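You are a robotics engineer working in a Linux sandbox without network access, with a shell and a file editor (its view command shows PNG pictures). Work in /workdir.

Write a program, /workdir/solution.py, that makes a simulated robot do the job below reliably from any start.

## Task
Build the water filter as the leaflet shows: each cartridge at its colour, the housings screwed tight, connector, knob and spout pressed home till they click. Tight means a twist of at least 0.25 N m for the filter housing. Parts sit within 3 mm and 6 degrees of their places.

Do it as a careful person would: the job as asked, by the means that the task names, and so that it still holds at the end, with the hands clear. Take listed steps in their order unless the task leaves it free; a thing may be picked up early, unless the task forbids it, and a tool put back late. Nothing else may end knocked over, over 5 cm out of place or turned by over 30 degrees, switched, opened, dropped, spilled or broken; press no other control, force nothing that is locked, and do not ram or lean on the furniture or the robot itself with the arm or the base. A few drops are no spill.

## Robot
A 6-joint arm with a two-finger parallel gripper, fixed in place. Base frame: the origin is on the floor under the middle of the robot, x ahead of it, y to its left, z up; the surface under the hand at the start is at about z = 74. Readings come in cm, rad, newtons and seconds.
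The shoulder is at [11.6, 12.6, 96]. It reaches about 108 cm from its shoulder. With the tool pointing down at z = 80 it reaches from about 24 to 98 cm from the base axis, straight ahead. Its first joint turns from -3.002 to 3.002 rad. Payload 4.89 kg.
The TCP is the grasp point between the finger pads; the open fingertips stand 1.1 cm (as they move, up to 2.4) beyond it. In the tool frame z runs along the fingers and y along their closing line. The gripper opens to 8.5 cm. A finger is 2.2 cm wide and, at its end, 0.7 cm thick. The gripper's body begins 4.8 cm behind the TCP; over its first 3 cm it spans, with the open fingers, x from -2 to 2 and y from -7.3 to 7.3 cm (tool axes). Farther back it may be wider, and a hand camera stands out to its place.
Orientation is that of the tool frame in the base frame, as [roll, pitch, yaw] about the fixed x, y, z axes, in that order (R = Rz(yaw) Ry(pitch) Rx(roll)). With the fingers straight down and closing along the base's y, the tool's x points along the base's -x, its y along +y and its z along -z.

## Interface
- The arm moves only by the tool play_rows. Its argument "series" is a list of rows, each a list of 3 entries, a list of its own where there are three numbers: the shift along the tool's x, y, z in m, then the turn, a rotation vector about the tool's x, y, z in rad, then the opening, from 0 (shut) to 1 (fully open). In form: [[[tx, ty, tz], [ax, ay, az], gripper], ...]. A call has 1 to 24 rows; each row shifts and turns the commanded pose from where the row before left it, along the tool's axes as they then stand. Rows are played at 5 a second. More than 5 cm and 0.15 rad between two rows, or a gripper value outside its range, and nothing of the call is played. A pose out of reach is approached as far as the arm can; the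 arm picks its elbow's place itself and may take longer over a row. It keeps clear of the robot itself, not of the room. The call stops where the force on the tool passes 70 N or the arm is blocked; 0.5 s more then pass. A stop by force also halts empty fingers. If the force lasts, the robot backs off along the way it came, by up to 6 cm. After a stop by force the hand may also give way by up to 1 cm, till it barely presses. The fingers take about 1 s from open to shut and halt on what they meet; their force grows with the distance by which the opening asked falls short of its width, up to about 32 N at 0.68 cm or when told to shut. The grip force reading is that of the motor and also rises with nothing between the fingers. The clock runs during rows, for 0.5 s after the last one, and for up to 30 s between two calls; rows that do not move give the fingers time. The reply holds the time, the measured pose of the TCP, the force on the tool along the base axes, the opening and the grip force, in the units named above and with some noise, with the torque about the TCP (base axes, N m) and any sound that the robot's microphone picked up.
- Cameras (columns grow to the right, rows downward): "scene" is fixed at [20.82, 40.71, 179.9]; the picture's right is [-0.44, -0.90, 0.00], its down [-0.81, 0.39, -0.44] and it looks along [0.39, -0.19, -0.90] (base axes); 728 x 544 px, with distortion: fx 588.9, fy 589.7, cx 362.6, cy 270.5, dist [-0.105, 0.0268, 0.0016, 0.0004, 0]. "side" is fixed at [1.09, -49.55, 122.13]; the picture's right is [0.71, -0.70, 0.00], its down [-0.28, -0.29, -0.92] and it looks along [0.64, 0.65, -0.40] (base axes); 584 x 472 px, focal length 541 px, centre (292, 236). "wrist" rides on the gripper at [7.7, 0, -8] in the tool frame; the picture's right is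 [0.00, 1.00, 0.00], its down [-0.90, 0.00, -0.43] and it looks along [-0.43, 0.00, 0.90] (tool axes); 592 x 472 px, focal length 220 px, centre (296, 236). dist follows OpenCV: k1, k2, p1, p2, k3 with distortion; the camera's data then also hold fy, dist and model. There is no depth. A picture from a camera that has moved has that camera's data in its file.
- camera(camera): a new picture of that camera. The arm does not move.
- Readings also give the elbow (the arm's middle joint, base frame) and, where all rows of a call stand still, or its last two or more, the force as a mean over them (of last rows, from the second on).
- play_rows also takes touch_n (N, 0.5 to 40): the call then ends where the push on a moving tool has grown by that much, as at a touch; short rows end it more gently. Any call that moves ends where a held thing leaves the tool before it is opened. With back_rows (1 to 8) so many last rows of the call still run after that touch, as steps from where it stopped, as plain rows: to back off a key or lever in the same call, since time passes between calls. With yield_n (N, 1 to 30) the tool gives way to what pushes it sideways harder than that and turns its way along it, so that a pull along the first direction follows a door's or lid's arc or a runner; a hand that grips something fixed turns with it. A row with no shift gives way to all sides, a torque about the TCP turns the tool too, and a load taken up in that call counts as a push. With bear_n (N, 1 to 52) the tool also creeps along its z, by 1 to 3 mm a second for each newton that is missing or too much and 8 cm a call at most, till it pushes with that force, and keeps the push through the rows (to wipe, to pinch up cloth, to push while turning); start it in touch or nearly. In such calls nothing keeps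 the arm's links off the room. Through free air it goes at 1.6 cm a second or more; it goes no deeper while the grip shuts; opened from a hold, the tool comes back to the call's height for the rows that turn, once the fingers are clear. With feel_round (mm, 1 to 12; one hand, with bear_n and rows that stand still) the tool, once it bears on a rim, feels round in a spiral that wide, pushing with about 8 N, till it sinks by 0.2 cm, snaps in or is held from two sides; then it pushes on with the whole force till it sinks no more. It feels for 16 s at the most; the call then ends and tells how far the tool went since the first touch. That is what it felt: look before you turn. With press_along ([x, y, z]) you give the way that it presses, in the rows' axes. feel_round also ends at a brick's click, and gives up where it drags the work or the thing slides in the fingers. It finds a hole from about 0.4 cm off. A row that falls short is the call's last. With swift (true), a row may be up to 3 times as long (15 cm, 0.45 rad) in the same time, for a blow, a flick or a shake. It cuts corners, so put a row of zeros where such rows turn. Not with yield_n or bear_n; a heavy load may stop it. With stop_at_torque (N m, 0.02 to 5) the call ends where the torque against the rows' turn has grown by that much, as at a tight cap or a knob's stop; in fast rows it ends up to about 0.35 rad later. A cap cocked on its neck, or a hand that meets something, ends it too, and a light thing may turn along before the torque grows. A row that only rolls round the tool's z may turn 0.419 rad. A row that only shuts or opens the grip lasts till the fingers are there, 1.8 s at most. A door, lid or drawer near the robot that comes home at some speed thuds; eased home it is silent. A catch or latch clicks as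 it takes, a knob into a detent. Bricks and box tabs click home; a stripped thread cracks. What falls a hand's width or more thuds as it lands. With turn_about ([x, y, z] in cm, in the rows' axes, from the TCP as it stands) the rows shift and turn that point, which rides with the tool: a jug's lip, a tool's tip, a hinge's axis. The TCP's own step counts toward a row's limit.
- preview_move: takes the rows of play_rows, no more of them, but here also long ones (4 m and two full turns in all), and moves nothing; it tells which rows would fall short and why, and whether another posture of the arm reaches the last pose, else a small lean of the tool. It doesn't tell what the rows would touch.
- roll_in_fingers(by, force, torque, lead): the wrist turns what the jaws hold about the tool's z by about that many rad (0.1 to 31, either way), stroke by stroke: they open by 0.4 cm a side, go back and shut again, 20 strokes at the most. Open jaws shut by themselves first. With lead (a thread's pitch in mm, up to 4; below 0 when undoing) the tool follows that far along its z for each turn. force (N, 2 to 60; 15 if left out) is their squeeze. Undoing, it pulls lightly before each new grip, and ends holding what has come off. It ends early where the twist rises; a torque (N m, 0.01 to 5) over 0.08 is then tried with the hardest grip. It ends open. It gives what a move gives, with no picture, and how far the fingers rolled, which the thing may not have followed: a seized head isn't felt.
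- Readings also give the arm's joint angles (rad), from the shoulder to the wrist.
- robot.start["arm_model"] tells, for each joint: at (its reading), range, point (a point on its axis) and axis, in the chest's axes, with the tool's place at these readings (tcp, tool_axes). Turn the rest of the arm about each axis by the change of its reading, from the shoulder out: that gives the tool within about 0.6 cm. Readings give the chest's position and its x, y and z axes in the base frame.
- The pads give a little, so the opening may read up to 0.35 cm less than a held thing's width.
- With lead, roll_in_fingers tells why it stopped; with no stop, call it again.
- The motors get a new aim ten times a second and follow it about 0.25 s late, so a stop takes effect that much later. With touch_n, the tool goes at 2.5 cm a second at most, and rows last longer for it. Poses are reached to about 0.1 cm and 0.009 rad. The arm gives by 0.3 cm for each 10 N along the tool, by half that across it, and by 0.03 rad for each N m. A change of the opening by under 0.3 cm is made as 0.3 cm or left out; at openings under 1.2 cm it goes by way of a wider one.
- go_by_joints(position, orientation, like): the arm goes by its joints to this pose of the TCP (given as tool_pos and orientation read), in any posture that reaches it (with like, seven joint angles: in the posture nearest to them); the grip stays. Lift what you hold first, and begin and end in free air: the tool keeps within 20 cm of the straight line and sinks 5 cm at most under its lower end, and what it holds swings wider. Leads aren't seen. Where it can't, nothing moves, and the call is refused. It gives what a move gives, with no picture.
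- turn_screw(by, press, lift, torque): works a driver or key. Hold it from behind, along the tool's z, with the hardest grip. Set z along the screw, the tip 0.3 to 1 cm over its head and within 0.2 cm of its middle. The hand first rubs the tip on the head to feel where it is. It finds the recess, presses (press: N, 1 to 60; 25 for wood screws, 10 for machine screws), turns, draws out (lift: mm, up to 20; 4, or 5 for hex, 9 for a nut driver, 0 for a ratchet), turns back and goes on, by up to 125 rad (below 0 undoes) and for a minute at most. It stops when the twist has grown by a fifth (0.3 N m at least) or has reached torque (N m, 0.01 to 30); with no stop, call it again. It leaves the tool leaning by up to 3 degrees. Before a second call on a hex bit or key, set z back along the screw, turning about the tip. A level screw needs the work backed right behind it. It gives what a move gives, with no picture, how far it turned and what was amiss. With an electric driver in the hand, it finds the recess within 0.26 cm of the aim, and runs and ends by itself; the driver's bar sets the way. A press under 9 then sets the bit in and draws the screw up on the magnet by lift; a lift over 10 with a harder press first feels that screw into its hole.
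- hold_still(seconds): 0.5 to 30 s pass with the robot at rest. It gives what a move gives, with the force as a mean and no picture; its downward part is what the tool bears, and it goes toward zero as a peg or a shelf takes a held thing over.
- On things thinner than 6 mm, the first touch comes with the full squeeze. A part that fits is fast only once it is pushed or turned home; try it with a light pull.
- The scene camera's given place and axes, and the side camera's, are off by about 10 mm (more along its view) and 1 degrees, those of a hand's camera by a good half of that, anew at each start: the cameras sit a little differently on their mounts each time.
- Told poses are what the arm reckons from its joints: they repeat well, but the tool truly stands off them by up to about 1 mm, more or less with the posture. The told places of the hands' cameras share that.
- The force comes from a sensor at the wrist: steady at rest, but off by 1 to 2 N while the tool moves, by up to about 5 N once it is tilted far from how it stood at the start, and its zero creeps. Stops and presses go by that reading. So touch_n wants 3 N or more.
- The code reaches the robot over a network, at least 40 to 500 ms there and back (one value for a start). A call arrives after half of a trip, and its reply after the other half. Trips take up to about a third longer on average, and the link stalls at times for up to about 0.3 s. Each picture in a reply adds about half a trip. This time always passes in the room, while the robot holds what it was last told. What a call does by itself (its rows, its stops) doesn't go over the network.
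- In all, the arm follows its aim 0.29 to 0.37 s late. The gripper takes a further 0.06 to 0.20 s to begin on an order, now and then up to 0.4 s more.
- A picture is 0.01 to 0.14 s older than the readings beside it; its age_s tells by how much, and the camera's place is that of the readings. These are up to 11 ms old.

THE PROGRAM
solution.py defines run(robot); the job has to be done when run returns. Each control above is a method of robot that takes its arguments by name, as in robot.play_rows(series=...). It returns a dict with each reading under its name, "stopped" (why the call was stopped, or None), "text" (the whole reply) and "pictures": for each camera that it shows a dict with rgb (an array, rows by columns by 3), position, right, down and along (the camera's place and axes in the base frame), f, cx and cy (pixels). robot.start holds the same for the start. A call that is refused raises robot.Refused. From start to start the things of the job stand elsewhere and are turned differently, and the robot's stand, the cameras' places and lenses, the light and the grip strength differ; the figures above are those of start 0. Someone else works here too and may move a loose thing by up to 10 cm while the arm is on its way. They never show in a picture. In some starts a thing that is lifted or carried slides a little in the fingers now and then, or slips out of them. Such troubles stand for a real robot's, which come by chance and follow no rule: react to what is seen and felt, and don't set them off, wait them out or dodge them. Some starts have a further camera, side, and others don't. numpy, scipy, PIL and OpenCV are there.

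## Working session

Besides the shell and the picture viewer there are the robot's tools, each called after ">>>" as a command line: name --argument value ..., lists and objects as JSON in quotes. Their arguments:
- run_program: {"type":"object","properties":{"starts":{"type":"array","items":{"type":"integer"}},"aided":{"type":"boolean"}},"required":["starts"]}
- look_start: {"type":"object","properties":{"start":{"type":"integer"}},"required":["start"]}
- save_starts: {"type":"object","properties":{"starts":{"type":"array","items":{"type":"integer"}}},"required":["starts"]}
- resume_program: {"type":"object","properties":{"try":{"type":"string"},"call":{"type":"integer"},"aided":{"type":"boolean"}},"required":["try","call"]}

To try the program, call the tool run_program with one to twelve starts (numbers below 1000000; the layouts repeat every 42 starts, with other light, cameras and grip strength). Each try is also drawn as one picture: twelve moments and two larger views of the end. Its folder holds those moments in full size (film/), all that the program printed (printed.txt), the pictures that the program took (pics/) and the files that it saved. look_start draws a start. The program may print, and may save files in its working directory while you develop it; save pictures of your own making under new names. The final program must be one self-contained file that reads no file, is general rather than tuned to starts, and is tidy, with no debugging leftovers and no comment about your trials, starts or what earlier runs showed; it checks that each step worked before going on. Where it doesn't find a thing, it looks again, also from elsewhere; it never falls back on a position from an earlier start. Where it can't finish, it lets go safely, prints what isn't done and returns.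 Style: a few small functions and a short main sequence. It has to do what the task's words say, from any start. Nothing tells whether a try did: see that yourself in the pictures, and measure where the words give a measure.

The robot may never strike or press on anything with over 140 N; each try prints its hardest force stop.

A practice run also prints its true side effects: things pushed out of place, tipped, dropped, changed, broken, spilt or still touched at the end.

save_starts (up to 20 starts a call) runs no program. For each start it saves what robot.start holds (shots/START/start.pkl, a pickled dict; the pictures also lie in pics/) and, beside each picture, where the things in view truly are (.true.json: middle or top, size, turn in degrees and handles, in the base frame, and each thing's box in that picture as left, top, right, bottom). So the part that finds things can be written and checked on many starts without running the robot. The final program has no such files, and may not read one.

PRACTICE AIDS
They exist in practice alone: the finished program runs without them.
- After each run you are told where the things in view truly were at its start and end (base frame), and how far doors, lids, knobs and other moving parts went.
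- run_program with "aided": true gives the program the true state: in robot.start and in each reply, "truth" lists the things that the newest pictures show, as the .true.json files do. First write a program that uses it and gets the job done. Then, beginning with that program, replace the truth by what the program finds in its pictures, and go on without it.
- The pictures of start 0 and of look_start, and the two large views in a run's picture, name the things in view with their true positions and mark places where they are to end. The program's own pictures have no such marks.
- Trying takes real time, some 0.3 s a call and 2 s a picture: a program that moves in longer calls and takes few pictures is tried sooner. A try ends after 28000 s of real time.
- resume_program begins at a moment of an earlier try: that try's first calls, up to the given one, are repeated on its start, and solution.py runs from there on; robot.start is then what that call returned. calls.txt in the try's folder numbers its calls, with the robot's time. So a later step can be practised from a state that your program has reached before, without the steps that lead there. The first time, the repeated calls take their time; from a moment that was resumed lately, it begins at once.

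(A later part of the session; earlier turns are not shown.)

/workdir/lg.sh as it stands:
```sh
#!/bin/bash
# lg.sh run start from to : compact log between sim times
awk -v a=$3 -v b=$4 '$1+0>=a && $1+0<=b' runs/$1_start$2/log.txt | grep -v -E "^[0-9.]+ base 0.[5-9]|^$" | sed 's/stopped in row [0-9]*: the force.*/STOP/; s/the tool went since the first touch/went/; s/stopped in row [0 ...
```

```bash
cd /workdir; cat dev/src/60_look.py; cat dev/x4.py
```

```text
# ---------------------------------------------------------------- looking

class Job:
    """The arm, its camera's mount, the world as last seen, what is held (how, and for which pose on the base), and where
    lost parts have been looked for."""

    def __init__(self, robot):
        self.robot, self.arm, self.world = robot, Arm(robot), World()
        self.mount = inverse(self.arm.pose) @ camera_pose(robot.start["pictures"]["wrist"])
        self.held, self.grip, self.seat = None, None, None
        self.surveys, self.searched = 0, []

    def snap(self):
        view = View(self.robot.camera(camera="wrist")["pictures"]["wrist"], self.arm.pose, self.mount, self.arm.opening)
        if self.held:
            self.held.pose = self.arm.pose @ self.grip
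        if self.surveys:
            view.table = table_tint(self.world, view)
        return view

    def hand_points(self):
        points = finger_points(max(self.arm.opening, self.arm.asked))[::2]
        return np.vstack([points, apply(self.grip, self.held.shape.skin)]) if self.held else points

    def travel(self, goal):
        task = self.world, self.arm.aim, goal, self.hand_points(), self.held
        low = self.held and plan_carry(*task)
        self.arm.move(*(low or plan_way(*task)), goal, smooth=bool(low))

    def look(self, place, eye):
        self.travel(plan_look(self.world, self.mount, place, eye, self.hand_points(), self.held))
        return self.snap()

    def look_round(self, place, height, offsets):
        """Pictures of a place from above it, offset by (away from the robot, to its left)."""
        axes = turn(bearing(place - SHOULDER) * Z)
        return [self.look(place, [*place[:2], TABLE + height] + axes @ [*offset, 0]) for offset in offsets]

    def peer(self, place, rotation, distance):
        """A picture with a place in its middle, from a height at which nothing can be in the way."""
        self.arm.move(drawn_in(pose(place - rotation @ apply(self.mount, distance * Z), rotation)))
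        return self.snap()


BASE_SLACK = (1, 1, 0.15, 0.003, 0.003, 0.05)


def base_guesses(job):
    """Places where the base may be: first from the start's pictures, then all along the table."""
    pictures, table = job.robot.start["pictures"], Plan(pose(TABLE * Z), (25, -60), (95, 70), 0.6)
    views = [View(pictures["wrist"], job.arm.pose, job.mount, job.arm.opening), View(pictures["scene"])]
    found = [find_wire(FURNISHINGS["base"][0], [view], table, np.arange(-2.9, 0, 0.05), 1.5) for view in views]
    return [frame[:3, 3] for frame, match in sorted(found, key=lambda f: -f[1]) if match] + [[60, y, TABLE] for y in (0, 30, -30)]


def calibrate(job, base, first):
    """Looks at the base from several sides, and so learns both its pose and how the camera sits on the hand."""
    wire, middle, yaw = FURNISHINGS["base"][0], apply(base, [-2, 0, 4]), bearing(base[:3, 1])
    views = [first] + [job.peer(middle, hand_down(yaw + swerve, lean), 26) for swerve, lean in ((-1.57, -0.3), (0, 0.25), (1.57, -0.3))]
    near = Plan(pose([*base[:2, 3], TABLE], base[:3, :3]), (-4.4, -4.4), (4.5, 4.5), 0.4)
    seen = [find_wire(wire, [view], near, np.arange(-0.1, 0.11, 0.025), 1.5) for view in views]
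    if min(match for _, match in seen) < 0.3:
        return views, 0.0
    rows = np.vstack([np.c_[np.eye(3), -view.pose[:3, :3]] for view in views] + [10 * np.eye(6)[2]])
    found = np.linalg.lstsq(rows, np.r_[np.concatenate([frame[:3, 3] for frame, _ in seen]), 10 * TABLE], rcond=None)[0]
    mount = job.mount @ pose(found[3:])
    for view in views:
        view.place(view.tool @ mount)
    base, match, mount = fit(BASE, pose(found[:3], base[:3, :3]), views, BASE_SLACK, (8, 6, 5, 4, 3, 2, 1.5), mount)
    if match > 0.5:
        job.world.frames["base"], job.mount = base, mount
    return views, match


def find_base(job):
    job.arm.move(drawn_in(shifted(job.arm.aim, max(TABLE + 32 - job.arm.aim[2, 3], 0) * Z)))
    for place in base_guesses(job):
        view = job.peer(np.array([*place[:2], TABLE + 4]), hand_down(bearing(place) / 2, -0.3), 38)
        around = Plan(pose([*place[:2], TABLE]), (-25, -30), (25, 30), 0.5)
        base, match = find_wire(FURNISHINGS["base"][0], [view], around, np.arange(-2.9, 0, 0.04), 1.5)
        if match > 0.45:
            views, match = calibrate(job, pose([*base[:2, 3], TABLE], turn(bearing(base[:3, 0]) * Z)), view)
            if match > 0.5:
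                return views
    raise Setback("the filter's base was not found")


def survey(job):
    """Pictures of the whole work place from a safe height, each time from other places."""
    base, views = job.world.frames["base"] @ pose(min(job.surveys, 1) * 8 * heading(-1.9 * job.surveys)), []
    places = [(-21, -6, -0.3), (-42, -6, -0.3)] + [(x, 12, 0) for x in (-42, -21, 0, 20, 38)] + [(x, -6, -0.3) for x in (38, 20, 0)]
    for x, y, lean in places:
        goal = drawn_in(pose(apply(base, [x, y, 24]), hand_down(bearing(base[:3, 1]), lean)))
        if not job.surveys:
            job.arm.move(goal)
        elif way_is_clear(job.world, [goal], job.hand_points(), None, 3):
            job.travel(goal)
        views.append(job.snap())
    job.surveys += 1
    return views


def find_furnishings(world, views):
    """Finds the boards, and the things beside them that the arm has to keep clear of."""
    regions = {"seal board": ((-50, -22), (-20, 28)), "spout board": ((20, -22), (50, 28)), "leaflet": ((-25, 5), (25, 32)),
               "basket": ((45, -22), (75, 28)), "wall": ((-85, 0), (-46, 1))}
    for name, (low, high) in regions.items():
        frame, match = find_wire(FURNISHINGS[name][0], views, Plan(world.frames["base"], low, high, 0.4), np.arange(-0.4, 0.41, 0.025))
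        if match > 0.25:
            world.frames[name] = frame
    for view in views:
        view.table = table_tint(world, view)


def whole_table(world):
    return Plan(world.frames["base"], (-66, -38), (56, 42), 0.4)


def take_stock(job):
    views = find_base(job) + survey(job)
    world = job.world
    world.frames["base"], _, job.mount = fit(BASE, world.frames["base"], views, BASE_SLACK, (5, 4, 4, 3, 3, 2, 1.5, 1.5), job.mount)
    find_furnishings(world, views)
    find_parts(world, views, whole_table(world), 0.35)


def search_near(job, place):
    """Looks for the missing parts around a place."""
    views = job.look_round(place, 30, [(-8, 9), (2, 9), (2, -9), (-8, -9)])
    job.searched.append(place)
    forget_the_gone(job.world, views, [part for part in job.world.parts if level_distance(part.place, place) < 14])
    find_parts(job.world, views, Plan(pose([*place[:2], job.world.frames["base"][2, 3]]), (-20, -20), (20, 20), 0.4), 0.45, place)


def search_everywhere(job, name):
    """Takes stock of the loose parts anew. Then combs some of the table closely, outward from where a part was lost."""
    world, views = job.world, survey(job)
    find_furnishings(world, views)
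    world.parts = [part for part in world.parts if part.fitted]
    find_parts(world, views, whole_table(world), 0.35)
    spots = apply(world.frames["base"], [[x, y, 0] for x in range(-52, 45, 16) for y in (-22, 0, 22)])
    for _ in range(3):
        if not any(part.name == name and not part.fitted for part in world.parts):
            distances = [level_distance(spots, place) for place in job.searched or [world.frames["base"][:3, 3]]]
            search_near(job, spots[np.argmin(distances[0] + 20 * np.maximum(17 - np.array(distances), 0).sum(0))])


def forget_the_gone(world, views, parts):
    """Drops those of some loose parts that should be plain in the pictures but are not there. Returns them."""
    gone = []
    for part in [part for part in parts if not part.fitted and part.shape is not SPOUT]:
        middle = part.place[None]
        plain = [view for view in views if view.shows(apply(part.pose, part.shape.core)).all() and np.linalg.norm(view.eye - middle) < 38
                 and world.room(np.linspace(view.eye, part.place, 40)[:-2], part).min() > 0.3]
        if len(plain) > 1 and examine(part.name, part.pose, plain, world.covers(part.place, part)).score < 0.25:
            world.parts.remove(part)
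            gone.append(part)
    return gone


def inspect(job, part, offsets):
    """Looks closely at a part and its neighbours. Returns the pictures, or None where something had been moved."""
    world = job.world
    views = job.look_round(part.place, 21 + 0.6 * (part.place[2] - TABLE) + 8 * (part.shape is SPOUT), offsets)
    gone = forget_the_gone(world, views, [other for other in world.parts if other is not part])
    world.parts.remove(part)
    seen = polish(world, part, views)
    if seen.score < 0.55 and part.shape is not SPOUT:
        guesses = edge_guesses(world, part.shape, views, part.place, 2.5) + seat_guesses(world, part.name, part.place, 4)
        seen = best_of([seen] + best_fits(world, part.name, guesses, views))
    if part.name in HOLLOWS and abs(seen.axis[2]) > 0.7 and (hollowness(seen, views) > 0.25) != (seen.axis[2] < 0):
        seen.pose = seen.pose @ pose((part.shape.top + part.shape.bottom) * Z) @ FLIP
    if seen.score > (0.3 if part.name in SHINY else 0.45):
        part.pose, part.score = seen.pose, seen.score
        world.parts.append(part)
    else:
        gone.append(part)
    for lost in gone:
        if world.missing(lost.name):
            search_near(job, lost.place)
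    return None if gone else views


def follow_base(job, views, slack=(0.1, 0.1, 0.05, 0.001, 0.001, 0.005), reaches=(4, 3, 2, 1.5), start=None):
    """Brings the base's pose and that of the parts on it up to date. Returns whether the pictures show it there."""
    world, before = job.world, job.world.frames["base"]
    covers = [(part.shape, part.pose) for part in world.parts if np.linalg.norm(part.place - before[:3, 3]) < 25]
    base, match, _ = fit(BASE, before if start is None else start, views, slack, reaches, covers=covers)
    found = match > (0.6 if start is None else 0.5)
    if found:
        world.frames["base"] = base
        for part in world.parts:
            part.pose = base @ inverse(before) @ part.pose if part.fitted else part.pose
    return found


def refind_base(job):
    """Looks for the base around where it was. Returns the pictures."""
    before = job.world.frames["base"]
    views = job.look_round(before[:3, 3], 36, [(-6, 10), (-6, -10)])
    base, _ = find_wire(FURNISHINGS["base"][0], views, Plan(before, (-15, -15), (15, 15), 0.4), np.arange(-0.8, 0.81, 0.025))
    if base is None or not follow_base(job, views, BASE_SLACK, start=base):
        raise Setback("the filter's base was not seen")
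    return views


def pad_axes(tool):
    """Three directions as columns: level along the pads, across them, and down along them."""
    level = unit(np.cross(tool[:3, 1], Z))
    return np.c_[level, tool[:3, 1], np.cross(tool[:3, 1], level)]


def grip_slack(job, scale=1.0):
    """How far the held part may have moved in the fingers, as a covariance. The pads leave it mainly their own plane."""
    ways, free = pad_axes(job.arm.pose), 1.0 if job.held.shape is SEAL else 0.15
    pinch = apply(job.arm.pose, (tip_depth(job.arm.opening) - 1) * Z)
    axes = np.kron(np.eye(2), ways)
    axes[:3, 3:] = np.cross(ways.T, job.held.place - pinch).T
    return axes @ np.diag(np.square([0.05 * scale, 0.12 * free, 0.15 * scale, 0.04 * free, 0.04, 0.04 * free])) @ axes.T


def follow_grip(job, view):
    """Sees how the part sits in the fingers, and returns whether it did. That it has slid far is believed only where the
    picture is clearly for it."""
    part, (level, _, down) = job.held, pad_axes(view.tool).T
    best = kept = examine(part.name, part.pose, [view], slack=grip_slack(job), reaches=(7, 5, 4, 3, 2, 1.5))
    for aside, sag in product((0, -0.5, 0.5), np.arange(-0.7, 2.5, 0.35)):
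        guess = shifted(part.pose, aside * level + sag * down)
        option = examine(part.name, guess, [view], slack=grip_slack(job, 1.5), reaches=(5, 4, 3, 2, 1.5))
        option.score -= 0.5 * angle_between(option.axis, part.axis) + 0.2 * abs((option.place - part.place) @ level)
        shares = [share_on_pads(part.name, inverse(view.tool) @ option.pose, stretch) for stretch in KINDS[part.name].stretches]
        if option.score > max(best.score, 1.15 * kept.score + 0.05) and max(shares, default=0) > 0.15:
            best = option
    if best.score > 0.25:
        part.pose, job.grip = best.pose, inverse(view.tool) @ best.pose
    return best.score > 0.25


def sits_right(job, step, part, views):
    """Whether the pictures show a part at the place where a step leaves it."""
    upright = swing(part.axis * np.sign(part.axis[2]), Z) @ part.pose[:3, :3]
    home = pose(apply(job.world.frames["base"], step.home), upright)
    seen = examine(part.name, home, views, job.world.covers(home[:3, 3], part), (0.15, 0.15, 0.3, 0.06, 0.06, 0.06))
    right = seen.score > 0.3 and np.linalg.norm(seen.place - home[:3, 3]) < 0.3 and abs(seen.axis[2]) > np.cos(0.09)
    part.pose = home if right or seen.score < 0.3 else seen.pose
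    return right


def confirm(job, step, part, views):
    """Checks that a part sits right, with a closer look in doubt."""
    if sits_right(job, step, part, views):
        return True
    return sits_right(job, step, part, job.look_round(part.place, 20 + step.home[2], [(-7, 8), (-7, -8)]))


def audit(job):
    """Checks that the topmost part on each neck still sits right, unless it is a housing. If not, its step is open again."""
    views = refind_base(job)
    for neck in NECKS:
        stack = [part for part in job.world.parts if part.fitted and part.fitted.home[0] == neck[0]]
        for part in sorted(stack, key=lambda part: -part.place[2] - part.shape.top):
            if part.name == "housing" or confirm(job, part.fitted, part, views):
                break
            part.fitted = None

DICE=[None]; LEFT={}; NOW=[None]
RATE={'seal':.7,'cartridge':.45,'cap':.5,'housing':.5,'knob':.8,'connector':.7,'collar':1.0,'spout':1.3}
_move=Arm.move
def move(arm,*goals,**kw):
    job=JOB[0]
    if job.held and TAG[0] in ('line_up','set_down') and len(goals)>2 and LEFT.get(NOW[0],0)>0 and DICE[0].random()<(.9 if TAG[0]=='line_up' else .4):
        poses=[arm.aim]
        for goal in goals:
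            if not np.allclose(goal,poses[-1],atol=1e-3): poses+=line(poses[-1],goal)
        if len(poses)>4:
            LEFT[NOW[0]]-=1; k=DICE[0].integers(2,len(poses)-1)
            if job.held.name=='seal' and TAG[0]=='line_up' and DICE[0].random()<.6:
                poses=poses+[shifted(poses[-1],DICE[0].uniform(.7,2)*heading(DICE[0].uniform(0,6.28))-2*Z)]*5; k=len(poses)-3
            if arm.play(poses[1:k]): raise Setback('cut short before the test drop')
            w=arm.asked; arm.asked=min(arm.opening+2,8.5); arm.play(poses[k:k+3]); arm.asked=w
            log(now(),'TESTDROP',job.held.name,loc(poses[k][:3,3])); e=Setback('test drop'); e.told=1; raise e
    return _move(arm,*goals,**kw)
Arm.move=move
def build(job):
    DICE[0]=np.random.default_rng(int(abs(job.mount[0,3])*1e6))
    for st in STEPS:
        r=RATE[st.name.split()[-1]]; LEFT[id(st)]=int(r)+(DICE[0].random()<r%1)
    failures,checked,real=0,False,0
    while open_steps(job):
        try:
            if failures: recover(job,real+1)
            st=open_steps(job)[0]; NOW[0]=id(st)
            if st.name=='housing' and not checked: audit(job); checked=True
            fit_part(job,open_steps(job)[0])
            failures,real,job.world.misses=0,0,[]
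        except Exception as e:
            failures+=1; real+=str(e)!='test drop'
            if real>4:
                st=open_steps(job)[0]; log(now(),'GIVEUP',st.name); print('GIVEUP',st.name)
                STEPS[:]=[s for s in STEPS if s.home[0]!=st.home[0] or s is not st and st.name=='collar' or any(p.fitted is s for p in job.world.parts)]
                real=0
                if now()>2000: raise
```

```bash
cd /workdir; sed -n 1,75p dev/src/45_world.py; cat dev/src/35_shapes.py
```

```text
class Part:
    """A part with its pose, how well the pictures bore that out, the step in which it was fitted, how often it has
    been in the way of that, and how far it has been screwed."""

    def __init__(self, name, frame, score=0.0):
        self.name, self.shape, self.pose, self.score = name, KINDS[name].shape, frame, score
        self.fitted, self.snags, self.turned = None, 0, 0.0

    @property
    def place(self):
        return self.pose[:3, 3]

    @property
    def axis(self):
        return self.pose[:3, 2]


class World:
    """Where the furnishings and the parts are believed to be, and where the fingers have reached for a part in vain."""

    def __init__(self):
        self.frames, self.parts, self.misses = {}, [], []

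    def missing(self, name):
        return KINDS[name].count - sum(part.name == name for part in self.parts)

    def solids(self, but=None):
        fixed = [(shape, frame @ place) for name, frame in self.frames.items() for shape, place in FURNISHINGS[name][1]]
        return fixed + [(SPOUT_BOX if part.shape is SPOUT else part.shape, part.pose) for part in self.parts if part is not but]

    def room(self, points, but=None, most=1.5):
        """The distance from each point to the nearest thing other than the table."""
        low, high = points.reshape(-1, 3).min(0), points.reshape(-1, 3).max(0)
        room = np.full(points.shape[:-1], float(most))
        for shape, frame in self.solids(but):
            back = inverse(frame)
            if shape.distance(apply(back, (low + high) / 2)) < np.linalg.norm(high - low) / 2 + most:
                room = np.minimum(room, shape.distance(apply(back, points)))
        return room

    def clearance(self, points, but=None, most=1.5):
        return np.minimum(self.room(points, but, most), points[..., 2] - self.frames["base"][2, 3])

    def vacant(self, part):
        """Whether no known part stands where a newly seen one would."""
        return all(np.linalg.norm(part.place - other.place) > 1.2 for other in self.parts)

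    def behind_leaflet(self, place, eye):
        if "leaflet" not in self.frames:
            return False
        block, frame = FURNISHINGS["leaflet"][1][0]
        return block.distance(apply(inverse(self.frames["leaflet"] @ frame), np.linspace(place, eye, 40))).min() < 0

    def covers(self, place, but=None, within=9):
        """The round things around a place."""
        return [(shape, frame) for shape, frame in self.solids(but)
                if isinstance(shape, Lathe) and level_distance(frame[:3, 3], place) < within]

    def ground(self, points):
        """The height over the table of what a part would lie on at these places."""
        height = np.zeros(points.shape[:-1])
        for name in [name for name in ("seal board", "spout board", "base") if name in self.frames]:
            block = FURNISHINGS[name][1][0][0]
            inside = (np.abs(apply(inverse(self.frames[name]), points)[..., :2]) < block.half[:2]).all(-1)
            height[inside] = 2 * block.half[2]
            if name == "seal board":
                height[inside & (np.abs(apply(inverse(self.frames[name]), points)[..., 1] + 8) < 3.2)] += RAIL
        return height


def seat_of(world, step):
    """Where the hand lets go of a step's part. A seal falls the last bit, and a housing is screwed down from there."""
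    return world.frames["base"] @ pose(step.home + step.early * Z)


# ---------------------------------------------------------------- the shapes

def stroke(start, end, polarity=0, spacing=0.8):
    """A straight edge. The polarity is 1 where it is brighter on its right, -1 where darker and 0 where unknown."""
    start, span = np.array(start, float), np.subtract(end, start)
    count = int(np.linalg.norm(span) / spacing) + 1
    tangents = np.tile(unit(span), (count, 1))
    return start + np.outer((np.arange(count) + 0.5) / count, span), tangents, unit(np.cross(tangents, Z)), np.full(count, polarity)


def rim(centre, radius, count, polarity=0):
    points, outward = circle(centre, radius, count)
    return points, np.cross(Z, outward), outward, np.full(count, polarity)


def border(length, width, height, polarity, corner=0.5):
    """The four edges of a level rectangle."""
    x, y = length / 2, width / 2
    sides = [([corner - x, -y], [x - corner, -y]), ([x, corner - y], [x, y - corner])]
    return [stroke([*(sign * np.array(a)), height], [*(sign * np.array(b)), height], polarity) for a, b in sides for sign in (1, -1)]


class Wire:
    """A shape whose edges are the same from wherever it is seen."""

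    def __init__(self, *edges):
        self.edges = tuple(map(np.concatenate, zip(*edges)))

    def outline(self, eye):
        return self.edges


class Block:
    """A box between two corners."""

    def __init__(self, low, high):
        self.middle, self.half = np.add(high, low) / 2, np.subtract(high, low) / 2

    def distance(self, points):
        beyond = np.abs(points - self.middle) - self.half
        return np.linalg.norm(np.maximum(beyond, 0), axis=-1) + np.minimum(beyond.max(-1), 0)


class Lathe:
    """A round part: cylinders (bottom, top, radius) stacked along z, and the radius of a hole through them or a hollow below."""

    def __init__(self, pieces, hole=0.0, spacing=0.25, hollow=0.0):
        self.pieces, self.hole, self.ends_differ = np.array(pieces, float), hole, len(pieces) > 1 or hollow > 0
        self.bottom, self.top, self.radius = self.pieces[:, 0].min(), self.pieces[:, 1].max(), self.pieces[:, 2].max()
        rims = [(z, r) for bottom, top, r in pieces for z in (bottom, top)
                if not any(low <= z <= high and wider > r for low, high, wider in pieces)]
        rims += [(z, r) for z, r in ((self.bottom, hole or hollow), (self.top, hole)) if r]
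        self.rim_points, self.rim_outward = map(np.vstack, zip(*(circle(z * Z, r, int(2 * np.pi * r / spacing) + 4) for z, r in rims)))
        self.skin = np.vstack([circle(z * Z, r, 16)[0] for bottom, top, r in pieces for z in np.linspace(bottom, top, int(top - bottom) + 2)])
        self.heights, self.radii = np.array([(z, r) for bottom, top, r in pieces for z in np.arange(bottom + spacing / 2, top, spacing)]).T
        bottom, top, radius = pieces[-1]
        levels = np.linspace(bottom, top, 9)[1::2] if hole < 0.5 * radius else [top - 0.15]
        self.core = np.vstack([circle(z * Z, (radius + hole) / 2, 32 // len(levels))[0] for z in levels])

    def distance(self, points):
        across = np.hypot(points[..., :1], points[..., 1:2]) - self.pieces[:, 2]
        beyond = np.maximum(self.pieces[:, 0] - points[..., 2:], points[..., 2:] - self.pieces[:, 1])
        solid = (np.hypot(np.maximum(across, 0), np.maximum(beyond, 0)) + np.minimum(np.maximum(across, beyond), 0)).min(-1)
        return np.maximum(solid, self.hole - np.hypot(points[..., 0], points[..., 1])) if self.hole else solid

    def hides(self, points, eye, margin=-0.02):
        """Which points the part covers as seen from the eye, all in the part's frame."""
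        ray = eye - points
        a = (ray[:, :2] ** 2).sum(1)[:, None] + 1e-9
        b = (ray[:, :2] * points[:, :2]).sum(1)[:, None] / a
        square = b ** 2 - ((points[:, :2] ** 2).sum(1)[:, None] - (self.pieces[:, 2] + margin) ** 2) / a
        root = np.sqrt(np.maximum(square, 0))
        low, high = ((self.pieces[:, k] + sign * margin - points[:, 2:]) / (ray[:, 2:] + 1e-9) for k, sign in ((0, -1), (1, 1)))
        enter = np.maximum(np.maximum(-b - root, np.minimum(low, high)), 0)
        leave = np.minimum(np.minimum(-b + root, np.maximum(low, high)), 1)
        walled = np.maximum(*(np.linalg.norm(points[:, None, :2] + share[..., None] * ray[:, None, :2], axis=2) for share in (enter, leave)))
        return ((enter < leave) & (walled > self.hole - margin)).any(1)

    def outline(self, eye):
        graze = np.arccos(np.minimum(self.radii / (np.hypot(*eye[:2]) + 1e-9), 1))
        angles = bearing(eye) + np.r_[graze, -graze]
        sides = np.c_[np.cos(angles), np.sin(angles), 0 * angles]
        points = np.vstack([self.rim_points, sides * np.tile(self.radii, 2)[:, None] + np.outer(np.tile(self.heights, 2), Z)])
        tangents = np.vstack([np.cross(Z, self.rim_outward), np.tile(Z, (len(sides), 1))])
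        seen = ~self.hides(points, eye) & np.r_[np.ones(len(self.rim_points), bool), np.tile(graze > 0.1, 2)]
        return points[seen], tangents[seen], np.vstack([self.rim_outward, sides])[seen], np.zeros(seen.sum())


class Ring(Lathe):
    """A ring of round cord."""

    def __init__(self, middle, cord):
        super().__init__([(-cord, cord, middle + cord)], middle - cord)
        self.core, self.outward = circle(0, middle, 80)
        self.skin = np.vstack([circle(z * Z, middle + r, 20)[0] for r, z in ((cord, 0), (-cord, 0), (0, cord), (0, -cord))])

    def outline(self, eye):
        tangents = np.cross(Z, self.outward)
        across = unit(np.cross(tangents, eye - self.core))
        outward = np.vstack([across, -across])
        return np.tile(self.core, (2, 1)) + self.top * outward, np.tile(tangents, (2, 1)), outward, np.zeros(len(outward))


def with_fittings(edges, fittings, eye):
    """Joins a body's edges and those of its round fittings, less what the fittings hide."""
    for shape, place in fittings:
        points, *rest = shape.outline(eye - place)
        edges = edges + [(points + place, *rest)]
    edges = list(map(np.concatenate, zip(*edges)))
    hidden = np.any([shape.hides(edges[0] - place, eye - place) for shape, place in fittings], axis=0)
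    return tuple(column[~hidden] for column in edges)


class Tube:
    """A tube that bends in the y-z plane, given by points on its middle line, with round fittings as (shape, place)."""

    def __init__(self, line, radius, fittings):
        self.core, self.radius, self.fittings, self.ends_differ = line, radius, fittings, False
        bend, ring = np.cross(X, unit(np.gradient(line, axis=0))), circle(0, 1, 24)[1]
        self.normals = (ring[:, :1] * X + ring[:, 1:2] * bend[:, None]).reshape(-1, 3)
        self.wall = np.repeat(line, len(ring), axis=0) + radius * self.normals
        self.skin = np.vstack([self.wall.reshape(len(line), -1, 3)[::4, ::6].reshape(-1, 3), circle(0, radius, 4)[0]]
                              + [shape.skin[::2] + place for shape, place in fittings])

    def distance(self, points):
        return np.linalg.norm(points[..., None, :] - self.core[::2], axis=-1).min(-1) - self.radius - 0.05

    def hides(self, points, eye):
        way, offset = unit(eye - points)[:, None], self.core[2:-2] - points[:, None]
        ahead = np.maximum((offset * way).sum(2, keepdims=True), 0)
        return (np.linalg.norm(offset - ahead * way, axis=2) < self.radius - 0.015).any(1)

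    def outline(self, eye):
        rays = unit(eye - self.wall)
        grazed = np.abs((self.normals * rays).sum(1)) < 0.13
        sides = self.wall[grazed], unit(np.cross(self.normals, rays)[grazed]), self.normals[grazed], np.zeros(grazed.sum())
        edges = with_fittings([sides], self.fittings, eye)
        return tuple(column[~self.hides(edges[0], eye)] for column in edges)


class Slab:
    """A box with rounded edges, with level rims over it and round fittings as (shape, place)."""

    def __init__(self, length, width, heights, rounding, rims, fittings):
        self.sides = Wire(*border(length - 2 * rounding, width - 2 * rounding, 0, -1, 0.3))
        self.heights, self.rounding, self.rims, self.fittings = heights, rounding, rims, fittings

    def outline(self, eye):
        points, tangents, outward, polarity = self.sides.edges
        beside = ((eye - points) * outward).sum(1) > self.rounding
        core = points + np.outer(np.where(beside, self.heights[0] + self.rounding, self.heights[1] - self.rounding), Z)
        across = unit(np.cross(tangents, eye - core))
        across *= np.sign((across * outward).sum(1))[:, None]
        return with_fittings([(core + self.rounding * across, tangents, across, polarity), *self.rims], self.fittings, eye)


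# ---------------------------------------------------------------- the kit

# Places on the filter's base, whose x runs from the IN port to the knob and whose y points to its back.
DECK = 2.8
NECKS = [np.array([x, 0.0, 4.4]) for x in (-11.2, -2.7, 5.8)]
PORT = np.array([-16.62, 0.0, 4.0])
SOCKET = np.array([11.98, 1.6, 5.0])
STEM = np.array([16.0, -1.8, 4.2])
NECK_RIMS = [rim(neck, 2.02, 48, 1) for neck in NECKS]
SMALL_RIMS = [rim(PORT, 0.5, 14, 1), rim(PORT, 0.9, 20), rim(SOCKET, 0.6, 20, 1), rim(STEM, 0.35, 10)]
BASE_BORDER = border(37.05, 9.52, 2.5, -1)
BASE = Slab(37.05, 9.54, (0.3, DECK), 0.5, NECK_RIMS + [rim(STEM, 0.35, 10)],
            [(Lathe([(DECK - PORT[2], 0, 0.87)], 0.49, 0.2), PORT), (Lathe([(DECK - SOCKET[2], 0, 0.88)], 0.57, 0.2), SOCKET)])

RAIL = 0.7
SPOUT_HOLDER = np.array([8.0, -1.35, BOARD])
LEAFLET_LEAN = 0.47
LEAFLET_SIDE = 9 * turn(-LEAFLET_LEAN * X) @ Z

# The things that stay where they are: their edges, and their solids as (shape, pose).
FURNISHINGS = {
    "base": (Wire(*NECK_RIMS, *SMALL_RIMS, *BASE_BORDER),
             [(Block([-18.5, -4.75, 0], [18.5, 4.75, DECK]), pose())]
             + [(Lathe([(0, 0.8, 0.55)]), pose(neck)) for neck in NECKS]
             + [(Lathe([(DECK - place[2], 0, radius)], hole), pose(place))
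                for place, radius, hole in [(neck, 2.3, 2.0) for neck in NECKS] + [(PORT, 0.9, 0), (SOCKET, 0.9, 0.6), (STEM, 0.35, 0)]]),
    "seal board": (Wire(*border(21, 24, BOARD, -1)),
                   [(Block([-10.5, -12, 0], [10.5, 12, BOARD]), pose())]
                   + [(Block([-10.2, -0.3, 0], [10.2, 0.3, RAIL - 0.12]), pose([0, y, BOARD])) for y in (-9.3, -6.7)]),
    "spout board": (Wire(*border(23, 24, BOARD, -1)),
                    [(Block([-11.5, -12, 0], [11.5, 12, BOARD]), pose()),
                     (Lathe([(0, 1.0, 0.9)], hole=0.5), pose([-8, -8, BOARD])), (Lathe([(0, 1.7, 1.0)], hole=0.6), pose(SPOUT_HOLDER))]),
    "leaflet": (Wire(stroke([-21, 0, 0.15], [21, 0, 0.15], -1), stroke(21 * X, 21 * X + LEAFLET_SIDE, -1),
                     stroke(LEAFLET_SIDE - 21 * X, -21 * X, -1)),
                [(Block([-21.3, -0.3, 0], [21.3, 40, 30.2]), pose(rotation=turn(-LEAFLET_LEAN * X)))]),
    "basket": (Wire(*border(22.4, 31.3, 7.2, 0, 3)), [(Block([-11.7, -16.2, 0], [11.7, 16.2, 9.0]), pose())]),
    "wall": (Wire(stroke([0, -25, 0], [0, 25, 0])), [(Block([-20, -80, 0], [0, 80, 100]), pose())]),
}

SPOUT_LINE = np.array([[0, 0, z] for z in np.arange(3.6, 12.5, 0.3)]
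                      + [[0, 2.8 * np.cos(a) - 2.8, 12.6 + 2.8 * np.sin(a)] for a in np.linspace(0, np.pi, 45)])
SPOUT = Tube(SPOUT_LINE, 0.565, [(Lathe([(1.75, 4.05, 0.76)]), 0 * Y), (Lathe([(11.35, 12.58, 0.66)], spacing=0.15), -5.6 * Y)])
SPOUT_BOX = Block([-0.8, -6.3, 0], [0.8, 1.0, 16.1])
HOUSING = Lathe([(-4.9, -3.3, 2.82), (-3.3, 4.75, 2.65)], spacing=0.35)
CARTRIDGE = Lathe([(-4.25, 4.25, 1.85)], hole=0.58, spacing=0.3)
CAP = Lathe([(-0.6, 0.45, 2.19)], hollow=1.9)
SEAL = Ring(2.6, 0.24)
KNOB = Lathe([(-0.9, 0.8, 1.32)], spacing=0.2)
CONNECTOR = Lathe([(-2.0, -0.8, 0.485), (0.3, 1.8, 0.43), (-0.8, 0.3, 0.88)], spacing=0.15)
COLLAR = Lathe([(-0.6, 0.1, 1.69), (0.1, 0.61, 1.4)], hole=0.95, spacing=0.2)

# Each kind of part: how many there are, its shape, the width that the jaws take, the stretches of its axis where they
# take it, and its tint beside the table's with the spread of that tint: (log red/green, log blue/green, log brightness).
Kind = namedtuple("Kind", "count shape width stretches tint spread")
KINDS = {
    "housing": Kind(3, HOUSING, 5.3, [(1.2, 4.6)], (-0.30, 0.31, 0.4), (0.08, 0.07, 0.45)),
    "sediment cartridge": Kind(1, CARTRIDGE, 3.7, [(0.8, 4.2)], (-0.18, 0.15, 0.75), (0.04, 0.045, 0.35)),
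    "carbon cartridge": Kind(1, CARTRIDGE, 3.7, [(0.8, 4.2)], (-0.21, 0.32, -0.5), (0.06, 0.06, 0.35)),
    "mineral cartridge": Kind(1, CARTRIDGE, 3.7, [(0.8, 4.2)], (-0.73, -0.11, 0.05), (0.17, 0.1, 0.5)),
    "cap": Kind(3, CAP, 4.38, [(-0.55, 0.45)], (-0.69, 0.78, -0.05), (0.17, 0.17, 0.5)),
    "seal": Kind(3, SEAL, 0.6, [], (0.58, 0.1, -0.15), (0.2, 0.1, 0.5)),
    "knob": Kind(1, KNOB, 2.64, [(-0.85, 0.7)], (-0.23, 0.31, -0.55), (0.06, 0.06, 0.5)),
    "connector": Kind(1, CONNECTOR, 1.8, [(-0.8, 0.3)], (-0.6, 0.73, -0.25), (0.17, 0.17, 0.6)),
    "collar": Kind(1, COLLAR, 3.3, [(-0.6, 0.05)], (-0.16, 0.21, -0.05), (0.07, 0.07, 0.6)),
    "spout": Kind(1, SPOUT, 1.16, [(11.2, 14.0), (9.8, 11.3)], (-0.15, 0.16, 0.2), (0.1, 0.12, 0.7)),
}
HOLLOWS = {"cap": (1.75, 2.05), "knob": (0.12, 0.8)}
SHINY = ("collar", "spout")
BOARD_TINT = np.array([-0.08, 0.04, 0.5])

# The leaflet's steps in their order: the part, where its origin ends on the base, how far above that the hand brings
# it, how far before that it enters, and the push that sends it home.
Step = namedtuple("Step", "name home early lead push")
STEPS = ([Step("seal", neck - 1.4 * Z, 1.8, 0.3, 0) for neck in NECKS]
         + [Step(f"{filling} cartridge", neck + 2.65 * Z, 0, 2.4, 0) for filling, neck in zip(("sediment", "carbon", "mineral"), NECKS)]
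         + [Step("cap", neck + 6.6 * Z, 0, 0.9, 0) for neck in NECKS]
         + [Step("housing", neck + 3.7 * Z, 0.9, 7.5, 0) for neck in NECKS]
         + [Step("knob", STEM - 0.3 * Z, 0, 1.2, 25), Step("connector", PORT + 0.83 * Z, 0, 1.2, 25),
            Step("collar", SOCKET - 1.6 * Z, 0, 2.2, 0), Step("spout", SOCKET - 2.25 * Z, 0, 2.25, 19)])
THREAD_PITCH = 0.3
THREAD_TURN = 6 * np.pi
TIGHT = 0.45
```

```bash
cd /workdir; ./lg.sh 020 88 1680 2400 170 | head -90
```

```text
1687.10 picked w 1.15 f 35.90 [0.02 0.00 -0.00]
1692.00 SLID line_up spout [11.62 -2.78 6.89] tilt 92 / 2.09 w 3.15 down [0.50 -0.00 0.87]
1692.00 TESTDROP spout [35.09 3.81 18.74]
1692.00 recover
1695.90 search_near
1703.60 #247 found spout 0.60 [33.09 3.21 3.73] err[-0.20 -0.11 0.60] t100/92
1703.60 missing [] cpu 344
1703.60 audit
1703.60 refind_base
1743.70 #251 inspect spout True 0.55 [33.18 3.31 3.64] moved [0.06 -0.14 -0.13] err[-0.12 -0.06 0.65] t97/92
1743.70 grasp 3 s cost 30.74 slant 90.00 lean 15.72 gap 1.50 seats False roll -0.06
1756.10 SETBACK pick the spout did not come between the fingers
1756.10 recover
1763.80 #254 inspect spout True 0.62 [33.64 3.61 2.12] moved [0.22 -0.51 -1.52] err[-0.02 0.08 0.12] t91/92
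1763.80 grasp 3 s cost 31.14 slant 90.00 lean 11.37 gap 1.50 seats False roll 0.02
1775.50 SETBACK pick the spout did not come between the fingers
1775.50 recover
1784.00 #257 inspect spout True 0.69 [33.66 3.71 2.09] moved [0.09 -0.04 -0.03] err[0.06 0.09 0.08] t92/92
1784.00 grasp 2 s cost 31.10 slant 90.00 lean 8.16 gap 1.50 seats False roll 0.08
1794.50 picked w 1.11 f 35.50 [0.01 0.00 -0.02]
1796.70 set_down
1800.00 SLID set_down spout [-6.88 -3.01 4.44] tilt 96 / 90.47 w 3.11 down [0.01 -0.06 1.00]
1800.00 TESTDROP spout [20.47 -12.59 8.69]
1800.00 recover
1803.80 search_near
1812.90 #262 found spout 0.66 [23.90 -0.57 2.17] err[0.05 0.10 0.01] t97/96
1812.90 missing [] cpu 399
1812.90 audit
1812.90 refind_base
1851.80 #266 inspect spout True 0.62 [23.91 -0.56 2.09] moved [0.01 -0.03 -0.16] err[0.03 0.09 0.07] t93/96
1851.80 grasp 3 s cost 30.54 slant 90.00 lean 3.56 gap 1.50 seats False roll 0.28
1863.30 SETBACK pick the spout did not come between the fingers
1863.30 recover
1871.50 #269 inspect spout True 0.62 [23.01 -0.41 1.94] moved [0.32 0.86 -0.15] err[0.03 0.12 0.05] t95/94
1871.50 grasp 2 s cost 31.06 slant 90.00 lean 5.15 gap 1.50 seats False roll 0.23
1882.40 picked w 1.07 f 35.70 [0.03 0.00 -0.05]
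1884.60 set_down
1887.30 #271 inhand 0.78 0.79 [0.00 0.03 0.12] deg 0.29 err[0.09 0.03 -0.09] t90/89
    1891.30 set_down touch=3 at [5.71 -20.90 3.34] F [-0.50 0.90 0.40] Tz 0.02 w 1.07 STOP
1899.70 #273 inspect spout True 0.44 [11.20 -12.13 0.71] moved [0.12 0.40 -0.26] err[-0.17 0.01 -0.16] t90/91
1899.70 grasp 2 s cost 13.33 slant -57.00 lean 33.00 gap 1.50 seats True roll -1.68
1912.50 picked w 1.15 f 36.00 [0.03 0.00 -0.05]
1919.50 #275 inhand 0.00 0.21 [0.00 0.00 0.00] deg 0.00 err[-0.21 0.03 0.10] t0/1
1922.10 #276 inhand 0.00 0.18 [0.00 0.00 0.00] deg 0.00 err[-0.23 -0.02 0.05] t0/1
    1926.10 tap_in touch=5 at [14.14 1.64 16.68] F [-0.80 0.20 2.70] Tz -0.14 w 1.15 STOP
    1929.30 tap_in touch=5 at [14.20 1.67 16.68] F [-0.20 -0.40 2.40] Tz -0.07 w 1.15 STOP
    1932.30 tap_in touch=5 at [13.94 1.57 16.70] F [-0.80 -1.40 3.50] Tz -0.12 w 1.15 STOP
    1935.40 tap_in touch=5 at [14.22 1.82 16.69] F [-0.80 -1.00 2.00] Tz -0.11 w 1.15 STOP
    1938.50 tap_in touch=5 at [14.12 1.42 16.68] F [-0.80 -0.40 2.30] Tz -0.13 w 1.15 STOP
    1941.80 tap_in touch=5 at [14.01 1.76 16.67] F [-1.00 -1.80 3.60] Tz -0.11 w 1.15 STOP
    1944.90 tap_in touch=5 at [14.03 1.43 16.67] F [-1.00 -0.80 2.40] Tz -0.14 w 1.15 STOP
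    1948.00 tap_in touch=5 at [14.37 1.67 16.67] F [-1.00 -0.30 2.70] Tz -0.13 w 1.15 STOP
    1951.20 tap_in touch=5 at [13.87 1.58 16.67] F [-0.40 -1.10 1.80] Tz -0.07 w 1.15 STOP
    1954.30 tap_in touch=5 at [14.34 1.78 16.70] F [-1.40 -0.50 2.60] Tz -0.20 w 1.15 STOP
    1957.40 tap_in touch=5 at [14.33 1.44 16.67] F [0.40 -0.90 3.30] Tz 0.03 w 1.15 STOP
    1960.50 tap_in touch=5 at [13.81 1.72 16.66] F [-0.50 -0.70 1.50] Tz -0.13 w 1.15 STOP
    1963.70 tap_in touch=5 at [13.85 1.56 16.67] F [0.00 -0.10 2.80] Tz -0.04 w 1.15 STOP
    1966.80 tap_in touch=5 at [14.08 1.84 16.67] F [-0.40 -0.70 2.60] Tz -0.06 w 1.15 STOP
    1969.90 tap_in touch=5 at [14.13 1.34 16.68] F [-0.30 -0.30 2.20] Tz -0.08 w 1.15 STOP
    1973.00 tap_in touch=5 at [14.50 1.78 16.67] F [-1.10 -0.80 2.80] Tz -0.17 w 1.15 STOP
    1976.20 tap_in touch=5 at [14.49 1.46 16.67] F [-0.10 -0.80 1.90] Tz -0.06 w 1.15 STOP
    1979.30 tap_in touch=5 at [13.69 1.78 16.65] F [-0.70 -1.70 2.40] Tz -0.07 w 1.15 STOP
    1982.40 tap_in touch=5 at [13.66 1.43 16.67] F [-0.70 -1.10 2.70] Tz -0.14 w 1.15 STOP
    1985.60 tap_in touch=5 at [14.29 1.90 16.67] F [-0.70 -0.90 2.40] Tz -0.11 w 1.15 STOP
    1988.70 tap_in touch=5 at [14.26 1.36 16.69] F [-0.80 0.10 2.40] Tz -0.15 w 1.15 STOP
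    1991.90 tap_in touch=5 at [13.97 1.87 16.64] F [-1.00 -0.90 3.20] Tz -0.12 w 1.15 STOP
    1995.00 tap_in touch=5 at [13.89 1.30 16.67] F [-1.00 -0.50 2.00] Tz -0.17 w 1.15 STOP
1999.10 tapped in short 1.46 [-0.45 -0.02 -1.46]
    2000.20 insert_spout touch=5 at [14.58 1.68 15.66] F [-0.80 -0.50 3.20] Tz -0.14 w 1.15 STOP
    2002.70 insert_spout touch=19 at [14.61 1.73 15.59] F [-1.00 -1.10 2.30] Tz -0.10 w 1.15 STOP
2007.40 SLID insert_spout spout [-0.66 -0.04 -0.74] tilt 6 / 0.72 w 1.15 down [0.85 -0.00 0.53]
    2007.40 insert_spout touch=26 at [14.64 1.75 14.73] F [-0.60 0.40 4.90] Tz -0.14 w 1.15 STOP
2010.20 SETBACK insert_spout the spout stands loose in its socket
2010.20 recover
2019.00 search_near
2027.70 #282 found spout 0.59 [15.09 0.65 5.32] err[0.04 0.12 -0.13] t107/107
2027.70 missing [] cpu 459
2027.70 #282 inspect spout False 0.44 [11.98 1.60 3.15] moved [0.00 0.00 0.00] err[3.39 3.09 8.33] t0/107
2061.30 #284 inspect spout True 0.57 [15.38 0.98 4.78] moved [0.27 -0.35 -0.54] err[0.26 0.30 -0.17] t105/107
2061.30 grasp 5 s cost 19.58 slant -57.00 lean 47.68 gap 1.50 seats True roll -1.94
2077.20 picked w 1.15 f 36.00 [-0.06 0.00 0.04]
2087.30 #286 inhand 0.00 0.20 [0.00 0.00 0.00] deg 0.00 err[0.03 0.16 -0.35] t0/2
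2089.90 #287 inhand 0.00 0.18 [0.00 0.00 0.00] deg 0.00 err[0.04 0.18 -0.33] t0/2
    2094.70 tap_in touch=5 at [11.88 0.04 16.32] F [0.70 0.30 -1.20] Tz -0.01 w 1.15 STOP
    2097.90 tap_in touch=5 at [12.04 -0.11 16.31] F [0.30 -0.50 -1.80] Tz 0.08 w 1.15 STOP
    2101.20 tap_in touch=5 at [11.95 0.17 16.31] F [1.10 -0.30 0.00] Tz 0.04 w 1.15 STOP
    2104.30 tap_in touch=5 at [12.12 0.04 16.30] F [1.30 0.70 -1.00] Tz -0.07 w 1.15 STOP
    2107.60 tap_in touch=5 at [11.83 -0.10 16.32] F [0.90 0.30 -1.80] Tz -0.01 w 1.15 STOP
    2110.80 tap_in touch=5 at [12.09 0.22 16.30] F [0.70 -0.20 -1.00] Tz 0.06 w 1.15 STOP
    2113.90 tap_in touch=5 at [11.89 0.17 16.28] F [1.10 0.50 -0.30] Tz -0.05 w 1.15 STOP
```

```bash
cd /workdir; f(){ echo "== $1"; ./lg.sh 020 $1 $2 $3 150 | grep -v -E "tap_in|recover$|audit$|refind_base$|search_near$|missing \[\] |set_down$|nudge$|touch=|line_up$" | head -${4:-40}; }; f 79 1850 2300 30; f 83 1920 2300 30; f 91 1480 1900 40
```

```text
== 79
1885.10 #253 inspect spout True 0.45 [14.77 -10.39 0.71] moved [-0.44 -0.38 0.03] err[0.27 -0.05 -0.04] t90/91
1885.10 grasp 2 s cost 13.43 slant -57.00 lean 33.00 gap 1.50 seats True roll -1.93
1899.00 picked w 1.18 f 33.30 [-0.02 0.00 -0.00]
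1901.00 SETBACK draw_out the spout slipped out of the fingers
1916.20 #258 found spout 0.48 [14.91 -10.81 0.60] err[0.05 0.10 -0.15] t90/91
1956.30 #262 inspect spout True 0.41 [14.89 -10.90 0.70] moved [-0.05 0.03 0.11] err[0.03 0.02 -0.04] t90/91
1956.30 grasp 2 s cost 13.41 slant -57.00 lean 33.01 gap 1.50 seats True roll -1.89
1971.60 picked w 1.18 f 33.50 [0.01 0.00 -0.07]
1975.70 SLID line_up spout [-3.73 0.14 5.74] tilt 91 / 74.24 w 0.00 down [-0.29 0.08 0.95]
    1975.70 line_up at [7.04 -13.33 10.28] F [-1.50 1.00 -0.40] Tz 0.03 w 0.00 stopped in row 4: the held thing left the tool; the commanded pose is n
1975.70 SETBACK line_up a move was cut short (stopped in row 4: the held thing left the tool; the commanded pose is now the measured one)
1990.80 missing ['spout'] cpu 416
2026.30 search_everywhere
2026.30 survey
2052.20 missing ['spout'] cpu 429
2073.20 missing ['spout'] cpu 472
2112.50 missing ['spout'] cpu 509
2152.20 missing ['spout'] cpu 553
2152.20 SETBACK find_loose the spout was not found
2186.10 search_everywhere
2186.10 survey
2213.90 missing ['spout'] cpu 566
2236.40 missing ['spout'] cpu 604
2275.70 missing ['spout'] cpu 644
== 83
1926.50 SLID line_up spout [12.81 -2.88 11.29] tilt 66 / 1.04 w 3.17 down [0.48 -0.00 0.87]
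1926.50 TESTDROP spout [21.08 0.48 21.76]
1938.50 missing ['spout'] cpu 373
1974.00 search_everywhere
1974.00 survey
1999.50 #248 found collar 0.54 [12.70 11.12 1.20] err[-0.12 0.02 0.53] t160/180
1999.50 missing ['spout'] cpu 389
2023.40 missing ['spout'] cpu 427
2061.10 #256 found spout 0.47 [-11.35 13.62 6.52] err[-23.24 23.31 8.12] t75/66
2096.80 #258 inspect spout True 0.37 [-11.72 13.40 6.47] moved [-0.22 0.36 -0.06] err[-23.65 23.39 7.92] t77/66
2096.80 grasp 2 s cost 8.17 slant -35.00 lean 47.13 gap 1.50 seats True roll 1.17
2109.50 SETBACK pick the spout did not come between the fingers
2120.80 #261 inspect spout True 0.40 [-12.03 13.30 6.95] moved [-0.10 0.31 0.48] err[-23.85 23.11 8.31] t80/66
2120.80 grasp 2 s cost 8.96 slant -35.00 lean 52.26 gap 1.50 seats True roll 1.15
2133.50 SETBACK pick the spout did not come between the fingers
2143.90 #264 inspect spout True 0.39 [-12.10 13.41 6.99] moved [0.11 0.07 0.04] err[-23.90 23.14 8.36] t80/66
2143.90 grasp 3 s cost 9.49 slant -35.00 lean 52.15 gap 1.50 seats True roll 1.16
2157.30 SETBACK pick the spout did not come between the fingers
2167.90 #267 inspect spout True 0.40 [-12.47 13.23 7.98] moved [-0.18 0.37 0.99] err[-24.11 23.07 8.79] t83/66
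2167.90 grasp 3 s cost 10.09 slant -35.00 lean 53.95 gap 1.50 seats True roll 1.18
2181.40 SETBACK pick the spout did not come between the fingers
2191.90 #270 inspect spout True 0.37 [-12.46 13.23 7.94] moved [-0.00 -0.02 -0.04] err[-24.10 23.04 8.81] t83/66
2191.90 grasp 3 s cost 10.10 slant -35.00 lean 54.01 gap 1.50 seats True roll 1.18
2205.60 SETBACK pick the spout did not come between the fingers
2205.60 GIVEUP spout
2205.60 withdraw
== 91
1492.90 picked w 3.40 f 43.60 [0.02 0.00 0.04]
1498.10 #201 inhand 0.64 0.66 [0.01 -0.00 0.03] deg 0.35 err[-0.00 -0.02 -0.01] t0/0
1500.70 #202 inhand 0.57 0.57 [0.00 0.00 -0.02] deg 0.13 err[0.07 0.03 0.03] t1/0
1507.80 inserted short 0.02 [0.01 -0.04]
1510.80 #203 SITS collar 0.68 [-0.01 0.08 -0.11] deg 1.18 
1510.80 DONE collar  
1517.30 #205 inspect spout True 0.60 [42.11 4.41 0.98] moved [0.40 0.32 0.21] 
1517.30 grasp 2 s cost 2.73 slant -28.00 lean 33.54 gap 1.50 seats True roll -0.75
1528.80 picked w 1.15 f 43.60 [-0.03 0.00 0.04]
1533.40 TESTDROP spout [40.41 2.26 20.15]
1545.20 missing ['spout'] cpu 259
1581.60 search_everywhere
1581.60 survey
1605.80 missing ['spout'] cpu 276
1636.80 missing ['spout'] cpu 310
1675.90 missing ['spout'] cpu 355
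1714.20 missing ['spout'] cpu 389
1714.20 SETBACK find_loose the spout was not found
1747.60 search_everywhere
1747.60 survey
1772.80 missing ['spout'] cpu 402
1795.40 missing ['spout'] cpu 429
1831.60 missing ['spout'] cpu 467
1871.20 missing ['spout'] cpu 502
1871.20 SETBACK find_loose the spout was not found
```

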